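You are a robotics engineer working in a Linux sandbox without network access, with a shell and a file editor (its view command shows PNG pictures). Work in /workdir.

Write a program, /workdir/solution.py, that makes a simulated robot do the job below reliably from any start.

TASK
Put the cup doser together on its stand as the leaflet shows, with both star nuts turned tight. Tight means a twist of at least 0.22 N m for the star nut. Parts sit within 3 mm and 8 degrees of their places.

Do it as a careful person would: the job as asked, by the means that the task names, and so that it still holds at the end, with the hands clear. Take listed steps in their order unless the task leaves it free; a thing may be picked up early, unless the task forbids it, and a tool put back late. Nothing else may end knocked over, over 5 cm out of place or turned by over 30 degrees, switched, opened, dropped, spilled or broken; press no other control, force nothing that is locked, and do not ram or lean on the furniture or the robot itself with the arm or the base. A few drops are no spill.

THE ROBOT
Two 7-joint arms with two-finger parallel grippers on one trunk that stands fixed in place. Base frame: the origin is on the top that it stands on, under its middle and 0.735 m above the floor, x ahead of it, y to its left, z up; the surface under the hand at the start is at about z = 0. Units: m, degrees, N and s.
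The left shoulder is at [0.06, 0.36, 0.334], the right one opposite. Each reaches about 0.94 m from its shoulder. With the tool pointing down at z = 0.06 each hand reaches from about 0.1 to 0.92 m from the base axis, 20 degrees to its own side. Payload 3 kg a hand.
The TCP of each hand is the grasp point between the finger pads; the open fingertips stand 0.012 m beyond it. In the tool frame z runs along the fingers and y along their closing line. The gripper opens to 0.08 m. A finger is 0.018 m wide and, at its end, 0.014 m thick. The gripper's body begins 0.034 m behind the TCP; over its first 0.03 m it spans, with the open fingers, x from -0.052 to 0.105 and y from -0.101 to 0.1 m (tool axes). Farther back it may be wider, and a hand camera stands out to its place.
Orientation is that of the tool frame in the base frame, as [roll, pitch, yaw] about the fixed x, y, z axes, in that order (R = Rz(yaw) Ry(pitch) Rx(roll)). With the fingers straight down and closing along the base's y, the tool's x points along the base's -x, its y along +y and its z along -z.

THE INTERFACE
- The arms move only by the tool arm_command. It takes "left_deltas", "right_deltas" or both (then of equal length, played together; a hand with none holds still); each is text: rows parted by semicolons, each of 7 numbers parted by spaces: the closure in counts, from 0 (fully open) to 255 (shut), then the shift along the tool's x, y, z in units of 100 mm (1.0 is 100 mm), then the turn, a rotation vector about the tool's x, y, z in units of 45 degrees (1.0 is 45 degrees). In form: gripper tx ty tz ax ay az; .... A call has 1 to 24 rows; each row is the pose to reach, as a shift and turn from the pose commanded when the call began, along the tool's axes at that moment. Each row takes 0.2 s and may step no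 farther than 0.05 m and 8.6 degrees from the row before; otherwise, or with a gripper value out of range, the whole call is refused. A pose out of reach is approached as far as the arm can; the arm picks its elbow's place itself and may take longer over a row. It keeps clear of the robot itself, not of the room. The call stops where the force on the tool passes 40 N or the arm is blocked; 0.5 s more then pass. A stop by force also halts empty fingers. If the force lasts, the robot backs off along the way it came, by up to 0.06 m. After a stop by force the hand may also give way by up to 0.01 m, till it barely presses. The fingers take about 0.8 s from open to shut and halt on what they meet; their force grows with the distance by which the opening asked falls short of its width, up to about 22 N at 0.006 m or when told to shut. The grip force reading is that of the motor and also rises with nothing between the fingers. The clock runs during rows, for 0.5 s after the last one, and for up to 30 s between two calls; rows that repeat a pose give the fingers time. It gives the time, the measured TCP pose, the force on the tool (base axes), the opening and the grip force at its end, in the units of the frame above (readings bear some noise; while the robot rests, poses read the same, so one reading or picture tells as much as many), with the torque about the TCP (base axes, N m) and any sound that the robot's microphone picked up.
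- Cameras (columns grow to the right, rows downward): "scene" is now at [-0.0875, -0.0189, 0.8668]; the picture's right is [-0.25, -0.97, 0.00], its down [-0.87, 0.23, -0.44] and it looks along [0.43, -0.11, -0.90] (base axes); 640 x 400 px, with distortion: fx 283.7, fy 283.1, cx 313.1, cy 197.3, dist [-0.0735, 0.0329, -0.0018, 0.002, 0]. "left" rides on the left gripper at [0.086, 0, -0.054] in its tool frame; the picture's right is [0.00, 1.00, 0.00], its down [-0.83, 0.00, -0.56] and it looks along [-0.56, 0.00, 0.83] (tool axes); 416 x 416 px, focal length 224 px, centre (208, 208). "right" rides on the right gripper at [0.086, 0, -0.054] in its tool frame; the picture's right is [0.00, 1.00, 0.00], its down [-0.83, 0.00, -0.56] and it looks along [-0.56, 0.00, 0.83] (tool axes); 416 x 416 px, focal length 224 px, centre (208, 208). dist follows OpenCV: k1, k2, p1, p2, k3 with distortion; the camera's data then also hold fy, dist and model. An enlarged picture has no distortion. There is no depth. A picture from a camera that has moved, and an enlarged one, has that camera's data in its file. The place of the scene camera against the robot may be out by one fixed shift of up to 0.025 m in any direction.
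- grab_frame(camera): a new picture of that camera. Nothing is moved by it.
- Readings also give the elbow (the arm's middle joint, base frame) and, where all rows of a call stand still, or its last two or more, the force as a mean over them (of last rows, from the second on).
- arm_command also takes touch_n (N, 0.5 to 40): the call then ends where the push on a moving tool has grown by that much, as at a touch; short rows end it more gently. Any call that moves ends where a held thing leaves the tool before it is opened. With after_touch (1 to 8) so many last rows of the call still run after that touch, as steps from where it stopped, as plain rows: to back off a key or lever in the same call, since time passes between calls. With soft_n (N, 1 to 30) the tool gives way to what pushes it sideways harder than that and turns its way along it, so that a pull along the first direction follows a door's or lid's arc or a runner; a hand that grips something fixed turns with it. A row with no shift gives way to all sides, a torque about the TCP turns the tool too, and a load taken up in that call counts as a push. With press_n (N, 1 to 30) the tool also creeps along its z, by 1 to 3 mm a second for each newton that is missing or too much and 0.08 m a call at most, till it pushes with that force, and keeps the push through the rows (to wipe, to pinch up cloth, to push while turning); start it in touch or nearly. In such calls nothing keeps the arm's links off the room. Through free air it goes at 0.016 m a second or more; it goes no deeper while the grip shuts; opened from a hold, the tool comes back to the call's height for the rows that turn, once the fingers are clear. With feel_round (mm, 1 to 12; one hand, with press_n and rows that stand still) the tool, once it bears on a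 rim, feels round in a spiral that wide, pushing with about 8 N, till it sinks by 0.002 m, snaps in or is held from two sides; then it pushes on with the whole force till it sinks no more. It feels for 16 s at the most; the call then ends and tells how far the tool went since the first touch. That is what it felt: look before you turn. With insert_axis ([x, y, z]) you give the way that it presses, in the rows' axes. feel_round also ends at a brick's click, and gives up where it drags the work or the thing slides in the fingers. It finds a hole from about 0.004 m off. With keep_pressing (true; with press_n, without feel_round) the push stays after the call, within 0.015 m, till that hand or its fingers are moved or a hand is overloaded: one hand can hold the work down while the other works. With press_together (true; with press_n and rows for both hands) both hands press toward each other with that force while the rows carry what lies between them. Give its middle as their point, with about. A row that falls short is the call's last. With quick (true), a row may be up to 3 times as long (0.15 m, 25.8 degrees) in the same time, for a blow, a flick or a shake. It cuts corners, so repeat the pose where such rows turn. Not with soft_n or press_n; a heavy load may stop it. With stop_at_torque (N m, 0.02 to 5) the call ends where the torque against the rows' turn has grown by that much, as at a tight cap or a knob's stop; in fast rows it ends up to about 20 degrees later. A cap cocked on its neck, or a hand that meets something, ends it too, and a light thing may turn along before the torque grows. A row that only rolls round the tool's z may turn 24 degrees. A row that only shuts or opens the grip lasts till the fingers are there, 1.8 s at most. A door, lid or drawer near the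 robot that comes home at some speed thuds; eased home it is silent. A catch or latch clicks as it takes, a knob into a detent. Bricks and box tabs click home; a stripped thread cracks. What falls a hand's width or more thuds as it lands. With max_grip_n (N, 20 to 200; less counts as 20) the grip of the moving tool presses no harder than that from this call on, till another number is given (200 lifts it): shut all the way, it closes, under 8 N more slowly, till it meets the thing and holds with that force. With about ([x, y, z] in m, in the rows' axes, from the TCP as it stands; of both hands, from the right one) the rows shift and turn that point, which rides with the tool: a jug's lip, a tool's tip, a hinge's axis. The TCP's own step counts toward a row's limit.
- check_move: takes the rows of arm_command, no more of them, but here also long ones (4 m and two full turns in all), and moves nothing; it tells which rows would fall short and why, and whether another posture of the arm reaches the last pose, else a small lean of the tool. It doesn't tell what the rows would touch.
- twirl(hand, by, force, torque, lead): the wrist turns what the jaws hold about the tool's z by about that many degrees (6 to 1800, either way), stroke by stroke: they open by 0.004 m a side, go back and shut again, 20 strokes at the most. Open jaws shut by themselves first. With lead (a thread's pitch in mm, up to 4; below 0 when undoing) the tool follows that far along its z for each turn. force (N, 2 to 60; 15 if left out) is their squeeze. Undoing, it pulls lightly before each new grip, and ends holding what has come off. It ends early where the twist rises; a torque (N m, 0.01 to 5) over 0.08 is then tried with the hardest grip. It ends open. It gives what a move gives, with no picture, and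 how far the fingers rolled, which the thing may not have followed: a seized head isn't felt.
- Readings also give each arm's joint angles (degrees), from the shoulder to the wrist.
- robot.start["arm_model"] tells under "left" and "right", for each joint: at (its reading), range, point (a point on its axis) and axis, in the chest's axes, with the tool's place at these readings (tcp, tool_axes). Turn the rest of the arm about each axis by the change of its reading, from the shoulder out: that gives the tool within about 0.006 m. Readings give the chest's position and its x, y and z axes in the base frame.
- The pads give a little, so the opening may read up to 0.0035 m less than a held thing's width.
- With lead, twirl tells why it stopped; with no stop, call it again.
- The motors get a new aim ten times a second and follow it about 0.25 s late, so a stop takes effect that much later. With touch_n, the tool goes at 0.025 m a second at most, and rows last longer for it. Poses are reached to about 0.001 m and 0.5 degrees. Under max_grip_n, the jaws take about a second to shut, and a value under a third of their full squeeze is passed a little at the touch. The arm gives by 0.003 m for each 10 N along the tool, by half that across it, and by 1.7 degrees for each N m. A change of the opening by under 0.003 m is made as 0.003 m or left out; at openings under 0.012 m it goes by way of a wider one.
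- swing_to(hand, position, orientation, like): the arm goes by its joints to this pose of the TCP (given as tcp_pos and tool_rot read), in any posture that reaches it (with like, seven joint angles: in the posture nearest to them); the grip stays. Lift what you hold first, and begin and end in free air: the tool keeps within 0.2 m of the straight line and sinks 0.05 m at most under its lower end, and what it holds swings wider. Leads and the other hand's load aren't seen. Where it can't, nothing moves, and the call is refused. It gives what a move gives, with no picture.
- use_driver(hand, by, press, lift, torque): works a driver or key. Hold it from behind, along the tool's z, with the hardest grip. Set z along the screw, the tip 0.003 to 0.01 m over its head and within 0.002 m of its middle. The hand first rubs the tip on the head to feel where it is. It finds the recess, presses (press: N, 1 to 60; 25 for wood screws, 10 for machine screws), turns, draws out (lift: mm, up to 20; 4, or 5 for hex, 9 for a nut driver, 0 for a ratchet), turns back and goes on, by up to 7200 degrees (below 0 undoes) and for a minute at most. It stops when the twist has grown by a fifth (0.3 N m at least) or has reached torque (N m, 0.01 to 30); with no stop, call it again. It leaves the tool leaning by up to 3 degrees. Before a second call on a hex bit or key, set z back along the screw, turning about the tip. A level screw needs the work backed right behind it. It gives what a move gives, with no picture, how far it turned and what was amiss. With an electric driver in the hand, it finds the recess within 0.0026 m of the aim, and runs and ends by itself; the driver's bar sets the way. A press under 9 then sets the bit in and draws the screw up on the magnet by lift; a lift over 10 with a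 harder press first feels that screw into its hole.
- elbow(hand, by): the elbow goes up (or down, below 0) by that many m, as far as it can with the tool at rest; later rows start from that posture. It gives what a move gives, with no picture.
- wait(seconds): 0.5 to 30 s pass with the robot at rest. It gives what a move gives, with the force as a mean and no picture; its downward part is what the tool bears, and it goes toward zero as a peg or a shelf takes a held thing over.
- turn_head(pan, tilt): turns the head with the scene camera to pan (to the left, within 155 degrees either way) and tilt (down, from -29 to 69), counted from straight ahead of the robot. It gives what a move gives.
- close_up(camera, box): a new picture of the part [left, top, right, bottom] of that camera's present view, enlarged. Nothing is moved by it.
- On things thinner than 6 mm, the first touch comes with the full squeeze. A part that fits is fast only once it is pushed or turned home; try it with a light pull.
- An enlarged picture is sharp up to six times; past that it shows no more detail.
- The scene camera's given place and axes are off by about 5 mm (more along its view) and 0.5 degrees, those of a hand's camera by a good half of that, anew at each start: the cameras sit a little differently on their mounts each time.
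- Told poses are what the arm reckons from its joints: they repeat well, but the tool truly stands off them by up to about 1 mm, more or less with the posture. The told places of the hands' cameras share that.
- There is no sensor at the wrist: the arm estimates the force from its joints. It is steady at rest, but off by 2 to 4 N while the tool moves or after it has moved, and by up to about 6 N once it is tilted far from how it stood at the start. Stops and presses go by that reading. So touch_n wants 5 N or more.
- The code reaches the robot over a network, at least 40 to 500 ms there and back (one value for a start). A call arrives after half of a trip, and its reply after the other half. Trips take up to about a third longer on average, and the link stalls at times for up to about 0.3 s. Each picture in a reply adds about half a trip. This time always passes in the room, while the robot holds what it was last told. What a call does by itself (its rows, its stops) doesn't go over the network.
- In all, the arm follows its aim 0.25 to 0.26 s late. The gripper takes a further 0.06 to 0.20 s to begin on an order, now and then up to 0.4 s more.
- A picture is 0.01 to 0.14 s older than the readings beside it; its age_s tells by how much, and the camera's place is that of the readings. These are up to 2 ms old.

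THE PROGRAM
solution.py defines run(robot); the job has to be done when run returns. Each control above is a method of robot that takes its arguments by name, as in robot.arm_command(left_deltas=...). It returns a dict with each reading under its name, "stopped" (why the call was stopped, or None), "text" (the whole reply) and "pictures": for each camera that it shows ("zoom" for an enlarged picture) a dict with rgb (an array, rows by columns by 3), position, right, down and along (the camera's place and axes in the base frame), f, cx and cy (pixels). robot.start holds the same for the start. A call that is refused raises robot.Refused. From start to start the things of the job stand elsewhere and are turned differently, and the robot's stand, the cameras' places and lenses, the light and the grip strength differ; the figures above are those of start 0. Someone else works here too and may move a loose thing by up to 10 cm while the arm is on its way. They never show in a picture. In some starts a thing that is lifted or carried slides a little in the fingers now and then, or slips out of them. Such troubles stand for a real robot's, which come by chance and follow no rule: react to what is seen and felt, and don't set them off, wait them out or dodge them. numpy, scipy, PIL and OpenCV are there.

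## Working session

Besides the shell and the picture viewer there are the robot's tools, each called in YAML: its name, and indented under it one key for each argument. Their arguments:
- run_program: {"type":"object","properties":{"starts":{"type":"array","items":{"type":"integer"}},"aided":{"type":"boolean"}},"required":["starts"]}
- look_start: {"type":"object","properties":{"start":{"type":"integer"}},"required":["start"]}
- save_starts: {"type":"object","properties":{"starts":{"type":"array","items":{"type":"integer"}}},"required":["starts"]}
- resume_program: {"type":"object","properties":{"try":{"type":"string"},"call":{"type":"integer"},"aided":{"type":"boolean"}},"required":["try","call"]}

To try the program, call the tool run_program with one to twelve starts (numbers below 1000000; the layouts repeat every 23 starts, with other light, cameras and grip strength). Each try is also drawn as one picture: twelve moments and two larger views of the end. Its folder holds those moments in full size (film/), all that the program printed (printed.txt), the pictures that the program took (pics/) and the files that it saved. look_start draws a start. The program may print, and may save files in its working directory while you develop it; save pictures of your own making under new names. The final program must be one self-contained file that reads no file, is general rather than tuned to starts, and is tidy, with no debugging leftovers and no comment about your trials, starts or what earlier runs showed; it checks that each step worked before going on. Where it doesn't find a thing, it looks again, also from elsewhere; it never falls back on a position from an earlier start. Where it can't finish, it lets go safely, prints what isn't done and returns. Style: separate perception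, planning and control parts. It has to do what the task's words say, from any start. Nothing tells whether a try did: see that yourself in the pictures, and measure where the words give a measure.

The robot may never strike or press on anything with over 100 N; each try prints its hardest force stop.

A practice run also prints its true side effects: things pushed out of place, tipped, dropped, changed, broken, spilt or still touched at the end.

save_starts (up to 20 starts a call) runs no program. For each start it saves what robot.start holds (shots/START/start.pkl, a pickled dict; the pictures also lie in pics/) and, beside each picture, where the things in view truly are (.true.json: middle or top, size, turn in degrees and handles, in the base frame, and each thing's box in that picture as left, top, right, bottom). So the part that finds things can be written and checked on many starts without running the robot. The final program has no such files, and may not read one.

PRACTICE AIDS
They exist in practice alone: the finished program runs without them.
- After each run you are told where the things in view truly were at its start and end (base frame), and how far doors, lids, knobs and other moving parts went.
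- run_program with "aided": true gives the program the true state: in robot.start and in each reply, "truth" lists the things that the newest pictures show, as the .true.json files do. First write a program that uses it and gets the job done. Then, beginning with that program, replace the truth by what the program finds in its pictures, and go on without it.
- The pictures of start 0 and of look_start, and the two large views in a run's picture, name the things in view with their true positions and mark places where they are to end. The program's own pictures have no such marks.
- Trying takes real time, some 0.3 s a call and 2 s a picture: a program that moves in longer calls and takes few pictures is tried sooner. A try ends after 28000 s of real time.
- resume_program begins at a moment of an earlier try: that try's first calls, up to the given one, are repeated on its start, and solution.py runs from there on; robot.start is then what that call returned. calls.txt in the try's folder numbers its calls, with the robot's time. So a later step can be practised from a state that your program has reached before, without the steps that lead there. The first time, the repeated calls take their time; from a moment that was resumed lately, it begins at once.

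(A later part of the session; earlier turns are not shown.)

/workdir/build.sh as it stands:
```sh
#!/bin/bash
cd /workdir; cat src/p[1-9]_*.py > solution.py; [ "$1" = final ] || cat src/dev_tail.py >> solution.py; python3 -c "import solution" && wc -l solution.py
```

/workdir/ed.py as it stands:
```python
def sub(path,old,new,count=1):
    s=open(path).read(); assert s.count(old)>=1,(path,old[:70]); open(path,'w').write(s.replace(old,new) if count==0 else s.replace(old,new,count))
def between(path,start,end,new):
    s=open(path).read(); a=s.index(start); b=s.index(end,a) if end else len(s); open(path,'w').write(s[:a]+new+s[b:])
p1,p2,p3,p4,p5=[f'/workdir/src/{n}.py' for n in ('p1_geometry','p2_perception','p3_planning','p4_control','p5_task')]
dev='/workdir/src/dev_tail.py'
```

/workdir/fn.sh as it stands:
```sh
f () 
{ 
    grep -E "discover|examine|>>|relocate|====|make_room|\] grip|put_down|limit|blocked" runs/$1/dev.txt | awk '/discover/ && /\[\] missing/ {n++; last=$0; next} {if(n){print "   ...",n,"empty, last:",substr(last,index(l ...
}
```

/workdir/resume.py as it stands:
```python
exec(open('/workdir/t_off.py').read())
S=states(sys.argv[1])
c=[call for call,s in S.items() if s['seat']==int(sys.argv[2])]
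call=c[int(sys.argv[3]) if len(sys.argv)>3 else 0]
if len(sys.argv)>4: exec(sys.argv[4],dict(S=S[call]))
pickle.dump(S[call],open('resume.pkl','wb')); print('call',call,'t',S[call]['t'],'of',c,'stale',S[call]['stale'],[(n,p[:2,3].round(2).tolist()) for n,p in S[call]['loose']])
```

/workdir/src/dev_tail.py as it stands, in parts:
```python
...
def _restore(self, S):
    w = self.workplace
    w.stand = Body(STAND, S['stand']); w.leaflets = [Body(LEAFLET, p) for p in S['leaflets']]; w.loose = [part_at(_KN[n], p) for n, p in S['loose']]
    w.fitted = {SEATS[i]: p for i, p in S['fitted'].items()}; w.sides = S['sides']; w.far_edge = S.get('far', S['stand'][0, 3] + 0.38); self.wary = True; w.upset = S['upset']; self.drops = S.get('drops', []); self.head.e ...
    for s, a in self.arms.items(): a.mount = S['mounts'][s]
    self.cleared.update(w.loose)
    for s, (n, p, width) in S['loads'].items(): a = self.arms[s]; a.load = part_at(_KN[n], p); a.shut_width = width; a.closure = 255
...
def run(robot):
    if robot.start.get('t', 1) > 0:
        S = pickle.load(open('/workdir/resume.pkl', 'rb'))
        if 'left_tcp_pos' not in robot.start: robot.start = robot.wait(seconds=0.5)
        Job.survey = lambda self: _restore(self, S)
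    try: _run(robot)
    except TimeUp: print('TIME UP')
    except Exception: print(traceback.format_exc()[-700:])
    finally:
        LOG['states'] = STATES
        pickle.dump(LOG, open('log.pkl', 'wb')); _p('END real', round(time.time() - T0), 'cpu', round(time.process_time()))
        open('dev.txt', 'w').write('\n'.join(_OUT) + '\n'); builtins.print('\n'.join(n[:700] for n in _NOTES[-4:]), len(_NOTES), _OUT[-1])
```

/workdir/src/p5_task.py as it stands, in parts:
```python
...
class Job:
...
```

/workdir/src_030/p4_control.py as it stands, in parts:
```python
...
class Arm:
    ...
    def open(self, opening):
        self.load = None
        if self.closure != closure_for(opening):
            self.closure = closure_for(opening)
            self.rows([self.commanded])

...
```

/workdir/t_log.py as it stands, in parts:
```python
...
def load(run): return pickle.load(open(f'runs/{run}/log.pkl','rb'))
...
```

```bash
cd /workdir; . ./fn.sh; f 031_start235; grep -E "twirl|HEIGHT|measure_load scraper" runs/031_start235/dev.txt | cut -c1-190 | head -30; python3 resume.py 030_start236 19 1
```

```text
   ... 1 empty, last: missing ['scraper'] cpu 3
[15] examine scraper [0.541, 0.289] lean 90 t=2239.9
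[23]   discover p0 5 ['scraper [0.541, 0.289] lean 90'] missing [] cpu 22
[23] fit_part ==== 17 scraper t=2277.5
[23] relocate scraper [0.539, 0.29] lean 90 t=2277.5
[29] grip left scraper [0.539, 0.291] lean 90 cost 58.0 tilt 17
[35] put_down  t=2304.1
[42] relocate scraper [0.479, 0.299] lean 90 t=2322.7
[48] grip left scraper [0.469, 0.299] lean 90 cost 28.5 tilt 68
[54] put_down  t=2351.3
[72] grip left scraper [0.435, 0.261] cost 16.2 tilt 0
[97] fit_part ==== 18 star nut t=2428.2
[124] grip right star nut [0.189, 0.155] cost 5.4 tilt 0
[148] fit_part ==== 19 star nut t=2673.5
[152] grip right star nut [0.259, 0.265] cost 5.0 tilt 0
[180] >> The cup doser is assembled.
[35]   fit p12 measure_load scraper sup 0.58 shown 0.84 col 0.62 d [ 0.57 -0.04  0.81] r [0.17 0.31 0.14]
[35]   locate p12 measure_load scraper sup 0.73 shown 0.84 col 0.60 d [-0.17  0.18  2.18] r [-0.73  0.89 -0.09]
[54]   fit p16 measure_load scraper sup 0.68 shown 0.72 col 0.56 d [ 0.07  0.42 -1.  ] r [-0.13  0.88  0.45]
[54]   locate p16 measure_load scraper sup 0.68 shown 0.72 col 0.57 d [-0.19  0.44 -0.55] r [-0.2  -0.06  0.58]
[87]   fit p20 measure_load scraper sup 0.71 shown 0.86 col 0.63 d [-0.26  1.05  0.84] r [ 0.5  -0.01 -0.18]
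[87]   locate p20 measure_load scraper sup 0.78 shown 0.84 col 0.62 d [-0.29  0.13  1.57] r [ 1.18 -0.01 -0.16]
[89]   fit p21 measure_load scraper sup 0.70 shown 0.83 col 0.63 d [ 0.04 -0.1   0.  ] r [-0.08 -0.   -0.  ]
[89]   locate p21 measure_load scraper sup 0.70 shown 0.83 col 0.63 d [ 0.03 -0.28  0.08] r [-0.22  0.03 -0.  ]
[97] HEIGHT scraper 1.5 tcp 0.1644
[141]   call twirl right {'by': 600, 'lead': 1.25, 'torque': 0.4} stopped: None [0.3903, 0.1094, 0.122] F [1.6, -0.4, 2.0] T [0.14, 0.26, -0.25] w 0.0513 {'t': 2550.7, 'fingers rolled': 600.
[142]   call twirl right {'by': 600, 'lead': 1.25, 'torque': 0.4} stopped: None [0.3905, 0.11, 0.1195] F [-0.1, 0.3, 1.8] T [0.2, 0.04, -0.4] w 0.0513 {'t': 2601.9, 'fingers rolled': 600.0, 
[143]   call twirl right {'by': 600, 'lead': 1.25, 'torque': 0.4} stopped: None [0.39, 0.1097, 0.1174] F [-0.5, 1.5, -0.4] T [-0.04, -0.17, -0.07] w 0.0516 {'t': 2644.2, 'fingers rolled': 60
[145]   call twirl right {'by': 600, 'lead': 1.25, 'torque': 0.4} stopped: the twist at the wrist rose to the torque asked for [0.3907, 0.1092, 0.1178] F [-0.8, -1.8, 1.7] T [0.22, 0.03, -0.
[148] HEIGHT star nut -0.3 tcp 0.1703
[173]   call twirl right {'by': 600, 'lead': 1.25, 'torque': 0.4} stopped: None [0.3901, -0.0021, 0.1318] F [0.0, 0.4, -0.9] T [-0.14, 0.11, -0.1] w 0.0589 {'t': 2765.9, 'fingers rolled': 60
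[174]   call twirl right {'by': 600, 'lead': 1.25, 'torque': 0.4} stopped: None [0.3899, -0.0027, 0.1289] F [1.7, 0.5, 0.8] T [0.06, 0.13, -0.27] w 0.06 {'t': 2809.0, 'fingers rolled': 600.0
[175]   call twirl right {'by': 600, 'lead': 1.25, 'torque': 0.4} stopped: None [0.3903, -0.0025, 0.1267] F [-0.5, 0.6, 0.7] T [0.1, 0.04, -0.24] w 0.06 {'t': 2850.5, 'fingers rolled': 600.0
[177]   call twirl right {'by': 600, 'lead': 1.25, 'torque': 0.4} stopped: the twist at the wrist rose to the torque asked for [0.3901, -0.0022, 0.128] F [0.2, -1.5, 0.2] T [0.22, 0.04, -0.3
[180] HEIGHT star nut 1.1 tcp 0.169
call 995 t 1751.7 of [960, 995, 1021, 1047, 1073, 1099, 1125, 1151] stale False [('star nut', [0.09, 0.02])]
```

```bash
cd /workdir; python3 - <<'EOF'
from ed import *
sub(dev,"        S = pickle.load(open('/workdir/resume.pkl', 'rb'))\n        if 'left_tcp_pos' not in robot.start: robot.start = robot.wait(seconds=0.5)\n","        if 'left_tcp_pos' not in robot.start: robot.start = robot.wait(seconds=0.5)\n        S = min(pickle.load(open('/workdir/resume.pkl', 'rb')), key=lambda S: abs(S['t'] - robot.start['t']))\n")
sub('/workdir/resume.py',"pickle.dump(S[call],open('resume.pkl','wb'))","old=pickle.load(open('resume.pkl','rb')); pickle.dump([S[call]]+(old[:3] if isinstance(old,list) else []),open('resume.pkl','wb'))")
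EOF
./build.sh; python3 resume.py 030_start236 19 1; grep -n "fit_part" runs/030_start232/dev.txt | sed -n 8,16p | cut -c1-70;  python3 resume.py 030_start230 0 0 "S['stale']=True"
```

```text
2591 solution.py
call 995 t 1751.7 of [960, 995, 1021, 1047, 1073, 1099, 1125, 1151] stale False [('star nut', [0.09, 0.02])]
213:[310] fit_part ==== 6 dosing cup t=608.8 real=833 cpu=107
221:[321] fit_part ==== 6 dosing cup t=628.5 real=851 cpu=109
262:[382] fit_part ==== 6 dosing cup t=757.4 real=1397 cpu=274
292:[432] fit_part ==== 7 dosing cup t=857.4 real=1480 cpu=280
322:[495] fit_part ==== 8 dosing cup t=975.6 real=1590 cpu=287
336:[509] fit_part ==== 8 dosing cup t=998.6 real=1653 cpu=300
374:[568] fit_part ==== 8 dosing cup t=1150.8 real=2128 cpu=494
378:[568] fit_part ==== 8 dosing cup t=1150.8 real=2135 cpu=496
382:[568] fit_part ==== 8 dosing cup t=1150.8 real=2139 cpu=498
call 638 t 1245.0 of [638] stale True [('thrust ring', [0.23, 0.03]), ('cup disc', [0.43, 0.09]), ('liner disc', [0.42, -0.48]), ('cup liner', [0.47, -0.7]), ('cup liner', [0.52, -0.35]), ('cup liner', [0.57, -0.49]), ('cup liner', [0.24, -0.35]), ('cup liner', [0.2, -0.18]), ('post sleeve', [0.52, -0.22]), ('dosing cup', [0.21, -0.06]), ('dosing cup', [0.27, 0.15]), ('dosing cup', [0.4, 0.23]), ('dosing cup', [0.59, 0.1]), ('dosing cup', [0.12, 0.22]), ('dosing cup', [0.62, 0.17]), ('dose spacer', [0.27, -0.56]), ('cup liner', [0.2, -0.53]), ('scraper', [0.33, -0.01]), ('star nut', [0.42, -0.04]), ('star nut', [-0.09, -0.24])]
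```

```bash
cd /workdir; python3 - <<'EOF'
from ed import *
sub(dev,"        Job.survey = lambda self: _restore(self, S)","        Job.survey = lambda self: _restore(self, S); globals()['LIMIT'] = S.get('limit', LIMIT)")
EOF
./build.sh; python3 resume.py 030_start230 0 0 "S['stale']=True; S['loose'].pop(); S['limit']=700" | cut -c1-40; python3 resume.py 030_start232 8 0 "S['limit']=200" | cut -c1-60
```

```text
2591 solution.py
call 638 t 1245.0 of [638] stale True [(
call 495 t 975.6 of [495, 509, 568] stale False [('dose spac
```

resume_program:
  try: "030_start236"
  call: 995

```text
start 236: the program ran to its end; ended at 1829 s after 50 calls; force stops 0; side effects: none; picture: runs/032_start236/film.png
truly, at the start (base frame, m): cup disc middle [0.373, 0.233, 0.013], turned -68.0 degrees; dose spacer middle [0.509, -0.096, 0.007], turned 172.0 degrees; liner disc middle [0.239, -0.431, 0.013], turned -117.0 degrees; dosing cup middle [0.575, 0.355, 0.019], turned -156.0 degrees; cup liner middle [0.395, -0.415, 0.02], turned -2.0 degrees; dosing cup middle [0.227, 0.279, 0.019], turned -100.0 degrees; cup liner middle [0.38, -0.308, 0.02], turned 171.0 degrees; dosing cup middle [0.518, 0.468, 0.019], turned -164.0 degrees; cup liner middle [0.629, -0.301, 0.02], turned -25.0 degrees; dosing cup middle [0.205, 0.381, 0.019], turned 143.0 degrees; cup liner middle [0.528, -0.498, 0.02], turned -153.0 degrees; dosing cup middle [0.487, 0.385, 0.019], turned -48.0 degrees; cup liner middle [0.264, -0.16, 0.02], turned 68.0 degrees; dosing cup middle [0.42, 0.411, 0.019], turned -80.0 degrees; cup liner middle [0.323, -0.268, 0.02], turned 103.0 degrees; post sleeve middle [0.158, -0.088, 0.036], turned -102.0 degrees
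truly, at the end (base frame, m): cup disc middle [0.39, 0.01, 0.039], turned -150.0 degrees; liner disc middle [0.39, 0.01, 0.079], turned 150.0 degrees; dosing cup middle [0.39, -0.045, 0.037], turned -50.0 degrees; cup liner middle [0.342, 0.037, 0.062], turned 87.0 degrees; dosing cup middle [0.342, -0.017, 0.038], turned -41.0 degrees; cup liner middle [0.438, 0.038, 0.062], turned 172.0 degrees; dosing cup middle [0.438, 0.037, 0.037], turned -72.0 degrees; cup liner middle [0.343, -0.017, 0.062], turned -10.0 degrees; dosing cup middle [0.343, 0.037, 0.037], turned -50.0 degrees; cup liner middle [0.39, 0.065, 0.062], turned -90.0 degrees; dosing cup middle [0.438, -0.018, 0.037], turned -6.0 degrees; cup liner middle [0.39, -0.044, 0.062], turned 95.0 degrees; dosing cup middle [0.391, 0.065, 0.037], turned 69.0 degrees; cup liner middle [0.438, -0.018, 0.062], turned -167.0 degrees; post sleeve middle [0.39, -0.102, 0.048], turned -118.0 degrees; leaf scraper middle [0.388, -0.071, 0.093], turned -87.0 degrees
[6] >> Trying again: the star nut is no longer where it was.
[43] >> The cup doser is assembled. 2 [50] END real 1555 cpu 11
```

resume_program:
  try: "030_start232"
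  call: 495

```text
start 232: the program ran to its end; ended at 1179 s after 120 calls; force stops 0; side effects: doser top disc is still touched; picture: runs/033_start232/film.png
truly, at the start (base frame, m): thrust ring middle [0.298, 0.388, 0.005], turned 120.0 degrees; cup disc middle [0.425, 0.155, 0.013], turned -90.0 degrees; dose spacer middle [0.535, -0.195, 0.007], turned -125.0 degrees; liner disc middle [0.391, -0.316, 0.013], turned -104.0 degrees; dosing cup middle [0.386, 0.329, 0.019], turned -37.0 degrees; cup liner middle [0.451, -0.564, 0.02], turned -121.0 degrees; dosing cup middle [0.216, 0.223, 0.019], turned 153.0 degrees; dosing cup middle [0.179, 0.122, 0.019], turned -27.0 degrees; cup liner middle [0.445, -0.469, 0.02], turned 40.0 degrees; dosing cup middle [0.569, 0.207, 0.019], turned -59.0 degrees; cup liner middle [0.233, -0.217, 0.02], turned 103.0 degrees; dosing cup middle [0.275, 0.31, 0.019], turned -85.0 degrees; cup liner middle [0.219, -0.389, 0.02], turned 124.0 degrees; dosing cup middle [0.263, 0.129, 0.019], turned 97.0 degrees; cup liner middle [0.62, -0.521, 0.02], turned -78.0 degrees; post sleeve middle [0.608, -0.434, 0.036], turned -111.0 degrees
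truly, at the end (base frame, m): cup disc middle [0.39, -0.09, 0.039], turned -90.0 degrees; liner disc middle [0.39, -0.09, 0.157], turned -90.0 degrees; dosing cup middle [0.39, -0.036, 0.037], turned 136.0 degrees; cup liner middle [0.451, -0.564, 0.02], turned -121.0 degrees; dosing cup middle [0.343, -0.119, 0.037], turned 174.0 degrees; cup liner middle [0.445, -0.469, 0.02], turned 40.0 degrees; dosing cup middle [0.437, -0.117, 0.037], turned -143.0 degrees; cup liner middle [0.233, -0.217, 0.02], turned 103.0 degrees; dosing cup middle [0.343, -0.063, 0.037], turned 76.0 degrees; cup liner middle [0.219, -0.389, 0.02], turned 124.0 degrees; dosing cup middle [0.39, -0.145, 0.037], turned 36.0 degrees; post sleeve middle [0.39, -0.202, 0.048], turned -70.0 degrees; leaf scraper middle [0.184, 0.008, 0.01], turned 31.0 degrees; star nut middle [0.195, -0.064, 0.011], turned 1.0 degrees; star nut middle [0.15, -0.152, 0.011], turned -118.0 degrees; leaflet middle [0.679, -0.11, 0.133], turned -90.0 degrees
[120] >> TIME UP 1 [120] END real 932 cpu 19
```

resume_program:
  try: "030_start230"
  call: 638

```text
start 230: the program ran to its end; ended at 1978 s after 347 calls; force stops 0; side effects: none; picture: runs/034_start230/film.png
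truly, at the start (base frame, m): thrust ring middle [0.231, 0.03, 0.005], turned -116.0 degrees; cup disc middle [0.434, 0.091, 0.013], turned -88.0 degrees; liner disc middle [0.417, -0.481, 0.013], turned -91.0 degrees; dosing cup middle [0.399, 0.228, 0.019], turned 143.0 degrees; dosing cup middle [0.122, 0.216, 0.019], turned 88.0 degrees; cup liner middle [0.2, -0.183, 0.02], turned 78.0 degrees; dosing cup middle [0.272, 0.153, 0.019], turned -29.0 degrees; cup liner middle [0.571, -0.486, 0.02], turned -121.0 degrees; dosing cup middle [0.211, -0.058, 0.019], turned 106.0 degrees; dosing cup middle [0.593, 0.1, 0.019], turned -73.0 degrees; cup liner middle [0.238, -0.35, 0.02], turned -174.0 degrees; dosing cup middle [0.624, 0.166, 0.019], turned 16.0 degrees; cup liner middle [0.524, -0.35, 0.02], turned -103.0 degrees; post sleeve middle [0.525, -0.218, 0.036], turned 23.0 degrees; leaf scraper middle [0.181, -0.121, 0.01], turned -1.0 degrees; star nut middle [0.502, -0.285, 0.011], turned -108.0 degrees
truly, at the end (base frame, m): cup disc middle [0.39, -0.19, 0.039], turned -92.0 degrees; dose spacer middle [0.274, -0.558, 0.007], turned 88.0 degrees; liner disc middle [0.417, -0.481, 0.013], turned -91.0 degrees; dosing cup middle [0.437, -0.22, 0.037], turned 36.0 degrees; dosing cup middle [0.122, 0.216, 0.019], turned 88.0 degrees; cup liner middle [0.2, -0.183, 0.02], turned 78.0 degrees; dosing cup middle [0.388, -0.245, 0.037], turned -31.0 degrees; cup liner middle [0.571, -0.486, 0.02], turned -121.0 degrees; dosing cup middle [0.211, -0.058, 0.019], turned 106.0 degrees; cup liner middle [0.464, -0.697, 0.02], turned 78.0 degrees; dosing cup middle [0.593, 0.1, 0.019], turned -73.0 degrees; cup liner middle [0.238, -0.35, 0.02], turned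 -174.0 degrees; dosing cup middle [0.624, 0.166, 0.019], turned 16.0 degrees; cup liner middle [0.524, -0.35, 0.02], turned -103.0 degrees; post sleeve middle [0.39, -0.303, 0.048], turned 80.0 degrees; leaf scraper middle [0.314, 0.017, 0.01], turned -60.0 degrees
[274] >> Trying again: the cup disc is no longer where it was.
[347] >> TIME UP 2 [347] END real 1633 cpu 347
```

```bash
cd /workdir; . ./fn.sh; f 032_start236; grep -E "HEIGHT|twirl" runs/032_start236/dev.txt | cut -c1-170; f 033_start232 | head -14; f 034_start230 | head -50
```

```text
[0] fit_part ==== 19 star nut t=1603.3
[0] relocate star nut [0.092, 0.021] lean 180 t=1603.3
[6]   discover p0 1 ['star nut [0.119, 0.038]'] missing [] cpu 1
[6] >> Trying again: the star nut is no longer where it was.
[7] fit_part ==== 19 star nut t=1611.1
[15] grip left star nut [0.119, 0.038] cost 20.9 tilt 0
[43] >> The cup doser is assembled.
[36]   call twirl left {'by': 600, 'lead': 1.25, 'torque': 0.4} stopped: None [0.391, -0.1018, 0.1319] F [-1.6, -0.7, -0.9] T [-0.02, -0.09, 0.14] w 0.0517 {'t': 1703.7, 
[37]   call twirl left {'by': 600, 'lead': 1.25, 'torque': 0.4} stopped: None [0.3911, -0.1018, 0.1301] F [0.1, -2.2, -0.4] T [0.11, 0.14, 0.21] w 0.0517 {'t': 1745.5, 'f
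[38]   call twirl left {'by': 600, 'lead': 1.25, 'torque': 0.4} stopped: None [0.3914, -0.1017, 0.1282] F [-0.7, -1.5, 1.1] T [0.09, 0.03, 0.2] w 0.0517 {'t': 1787.9, 'fi
[40]   call twirl left {'by': 600, 'lead': 1.25, 'torque': 0.4} stopped: the twist at the wrist rose to the torque asked for [0.3917, -0.1013, 0.1295] F [0.6, 0.3, -0.2] 
[43] HEIGHT star nut 1.5 tcp 0.1697
[0] fit_part ==== 8 dosing cup t=975.2
[0] relocate dosing cup [0.163, 0.209] lean 99 t=975.2
[5] grip right dosing cup [0.162, 0.21] lean 99 cost 54.2 tilt 0
[11] put_down  t=994.1
[18] relocate dosing cup [0.314, 0.075] lean 99 t=1009.7
[24] grip right dosing cup [0.313, 0.075] lean 99 cost 10.5 tilt 17
[30] put_down  t=1031.3
[43] grip right dosing cup [0.329, 0.085] cost 12.9 tilt 0
[62] fit_part ==== 9 dose spacer t=1091.0
[67] grip right dose spacer [0.536, -0.195] cost 25.5 tilt 0
[86] fit_part ==== 10 liner disc t=1131.9
[95] grip right liner disc [0.391, -0.316] cost 7.7 tilt 0
[120] >> TIME UP
   ... 1 empty, last: missing ['star nut'] cpu 12
[8] examine star nut [0.417, -0.426] lean 90 t=1275.9
[13] examine star nut [0.63, 0.071] lean 90 t=1313.0
[28]   discover p0 5 ['star nut [0.417, -0.426] lean 90', 'star nut [0.63, 0.071] lean 90'] missing ['star nut'] cpu 101
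   ... 19 empty, last: missing ['star nut'] cpu 2
[126] examine star nut [0.419, -0.426] lean 90 t=1587.3
[132]   discover p19 5 ['star nut [0.419, -0.426] lean 90'] missing ['star nut'] cpu 25
   ... 2 empty, last: missing ['star nut'] cpu 17
[146] examine star nut [0.472, -0.46] t=1651.8
[162] examine star nut [0.422, -0.359] t=1677.3
[166]   discover p22 1 ['star nut [0.472, -0.46]', 'star nut [0.422, -0.359]'] missing ['star nut'] cpu 6
[166] examine star nut [0.419, -0.427] lean 90 t=1680.5
[170]   discover p22 5 ['star nut [0.419, -0.427] lean 90'] missing [] cpu 27
[170] relocate star nut [0.42, -0.425] lean 90 t=1710.7
[176] grip right star nut [0.418, -0.426] lean 90 cost 24.5 tilt 24
[185] grip right star nut [0.418, -0.427] lean 90 cost 38.3 tilt 42
[191] put_down  t=1746.7
[199] fit_part ==== 0 post sleeve t=1766.2
[206] grip right post sleeve [0.525, -0.217] cost 28.0 tilt 0
[238] fit_part ==== 1 thrust ring t=1816.3
[243] grip right thrust ring [0.231, 0.031] cost 67.7 tilt 0
[262] fit_part ==== 2 cup disc t=1852.8
[269] grip right cup disc [0.434, 0.092] cost 42.2 tilt 0
[274]   discover p47 1 ['cup disc [0.489, 0.167]'] missing [] cpu 3
[274] >> Trying again: the cup disc is no longer where it was.
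[274] fit_part ==== 2 cup disc t=1866.6
[278] grip right cup disc [0.488, 0.168] cost 42.4 tilt 0
[297] fit_part ==== 3 dosing cup t=1901.1
[302] grip right dosing cup [0.271, 0.154] cost 13.0 tilt 0
[321] fit_part ==== 4 dosing cup t=1937.2
[326] grip right dosing cup [0.399, 0.23] cost 5.2 tilt 0
[346] fit_part ==== 5 dosing cup t=1975.7
[347] >> TIME UP
```

```bash
cd /workdir; grep -E "sight star nut" runs/034_start230/dev.txt | cut -c1-120 | head -30; python3 t_log.py 034_start230 v.png $(grep -E "sight star nut" runs/034_start230/dev.txt | awk '{print substr($3,2)}' | uniq | head -9)
```

```text
[13]   locate p8 sight star nut sup 0.41 shown 1.00 col 0.75 d [ 2.51 -0.44  0.1 ] r [-0.07  0.05 -1.22]
[13]   locate p8 sight star nut sup 0.43 shown 0.99 col 0.80 d [15.24 17.11  0.14] r [  0.21   0.23 178.6 ]
[28]   locate p9 sight star nut sup 0.01 shown 0.82 col 0.16 d [-0.74  2.25 -0.01] r [-0.    0.    0.25]
[28]   locate p9 sight star nut sup 0.15 shown 0.30 col 0.50 d [-14.67  -8.76  -0.03] r [   0.01    0.   -140.25]
[132]   locate p20 sight star nut sup 0.37 shown 0.95 col 0.99 d [-0.38  0.76 -0.22] r [-0.03  0.01  2.19]
[132]   locate p20 sight star nut sup 0.37 shown 0.95 col 0.99 d [-0.38  0.76 -0.22] r [-0.03  0.01  2.19]
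[162]   locate p23 sight star nut sup 0.13 shown 0.86 col 0.01 d [-9.49 15.08  0.03] r [ 0.    0.   -1.91]
[162]   locate p23 sight star nut sup 0.27 shown 0.86 col 0.02 d [-20.77  14.41  16.97] r [21.64 87.58 12.01]
[166]   locate p24 sight star nut sup 0.08 shown 0.97 col 0.01 d [-3.19  8.53 -0.01] r [ 0.    0.   -2.91]
[166]   locate p24 sight star nut sup 0.39 shown 0.81 col 0.00 d [ 3.57  3.66 17.  ] r [-53.65  89.04  88.61]
[170]   locate p25 sight star nut sup 0.21 shown 0.98 col 0.50 d [14.91  1.39  0.06] r [-0.01  0.   -4.91]
[170]   locate p25 sight star nut sup 0.43 shown 0.99 col 0.80 d [ 3.67 -0.24  0.08] r [ -0.16   0.11 -22.31]
[176]   locate p27 sight star nut sup 0.45 shown 0.94 col 0.98 d [-1.   -1.85 -0.12] r [-0.01  0.04 -3.  ]
[176]   locate p27 sight star nut sup 0.46 shown 0.97 col 0.98 d [-1.04 -1.88 -0.09] r [-0.01  0.04 -3.04]
[178]   locate p28 sight star nut sup 0.39 shown 0.91 col 0.98 d [ 0.99 -1.12 -0.34] r [ 0.05  0.04 -4.57]
[178]   locate p28 sight star nut sup 0.40 shown 0.91 col 0.98 d [ 0.77 -1.31 -0.4 ] r [ 0.03  0.03 -4.44]
[181]   locate p30 sight star nut sup 0.45 shown 0.94 col 0.98 d [-0.27 -0.74  0.  ] r [-0.    0.04 -0.95]
[181]   locate p30 sight star nut sup 0.46 shown 0.94 col 0.98 d [-0.22 -0.69 -0.03] r [-0.    0.03 -0.88]
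[187]   locate p31 sight star nut sup 0.55 shown 1.00 col 0.94 d [ 0.98  2.07 -0.42] r [-0.23  0.18  4.7 ]
[187]   locate p31 sight star nut sup 0.53 shown 0.98 col 0.95 d [ 0.51  2.73 -0.47] r [ 0.07 -0.06  5.1 ]
```

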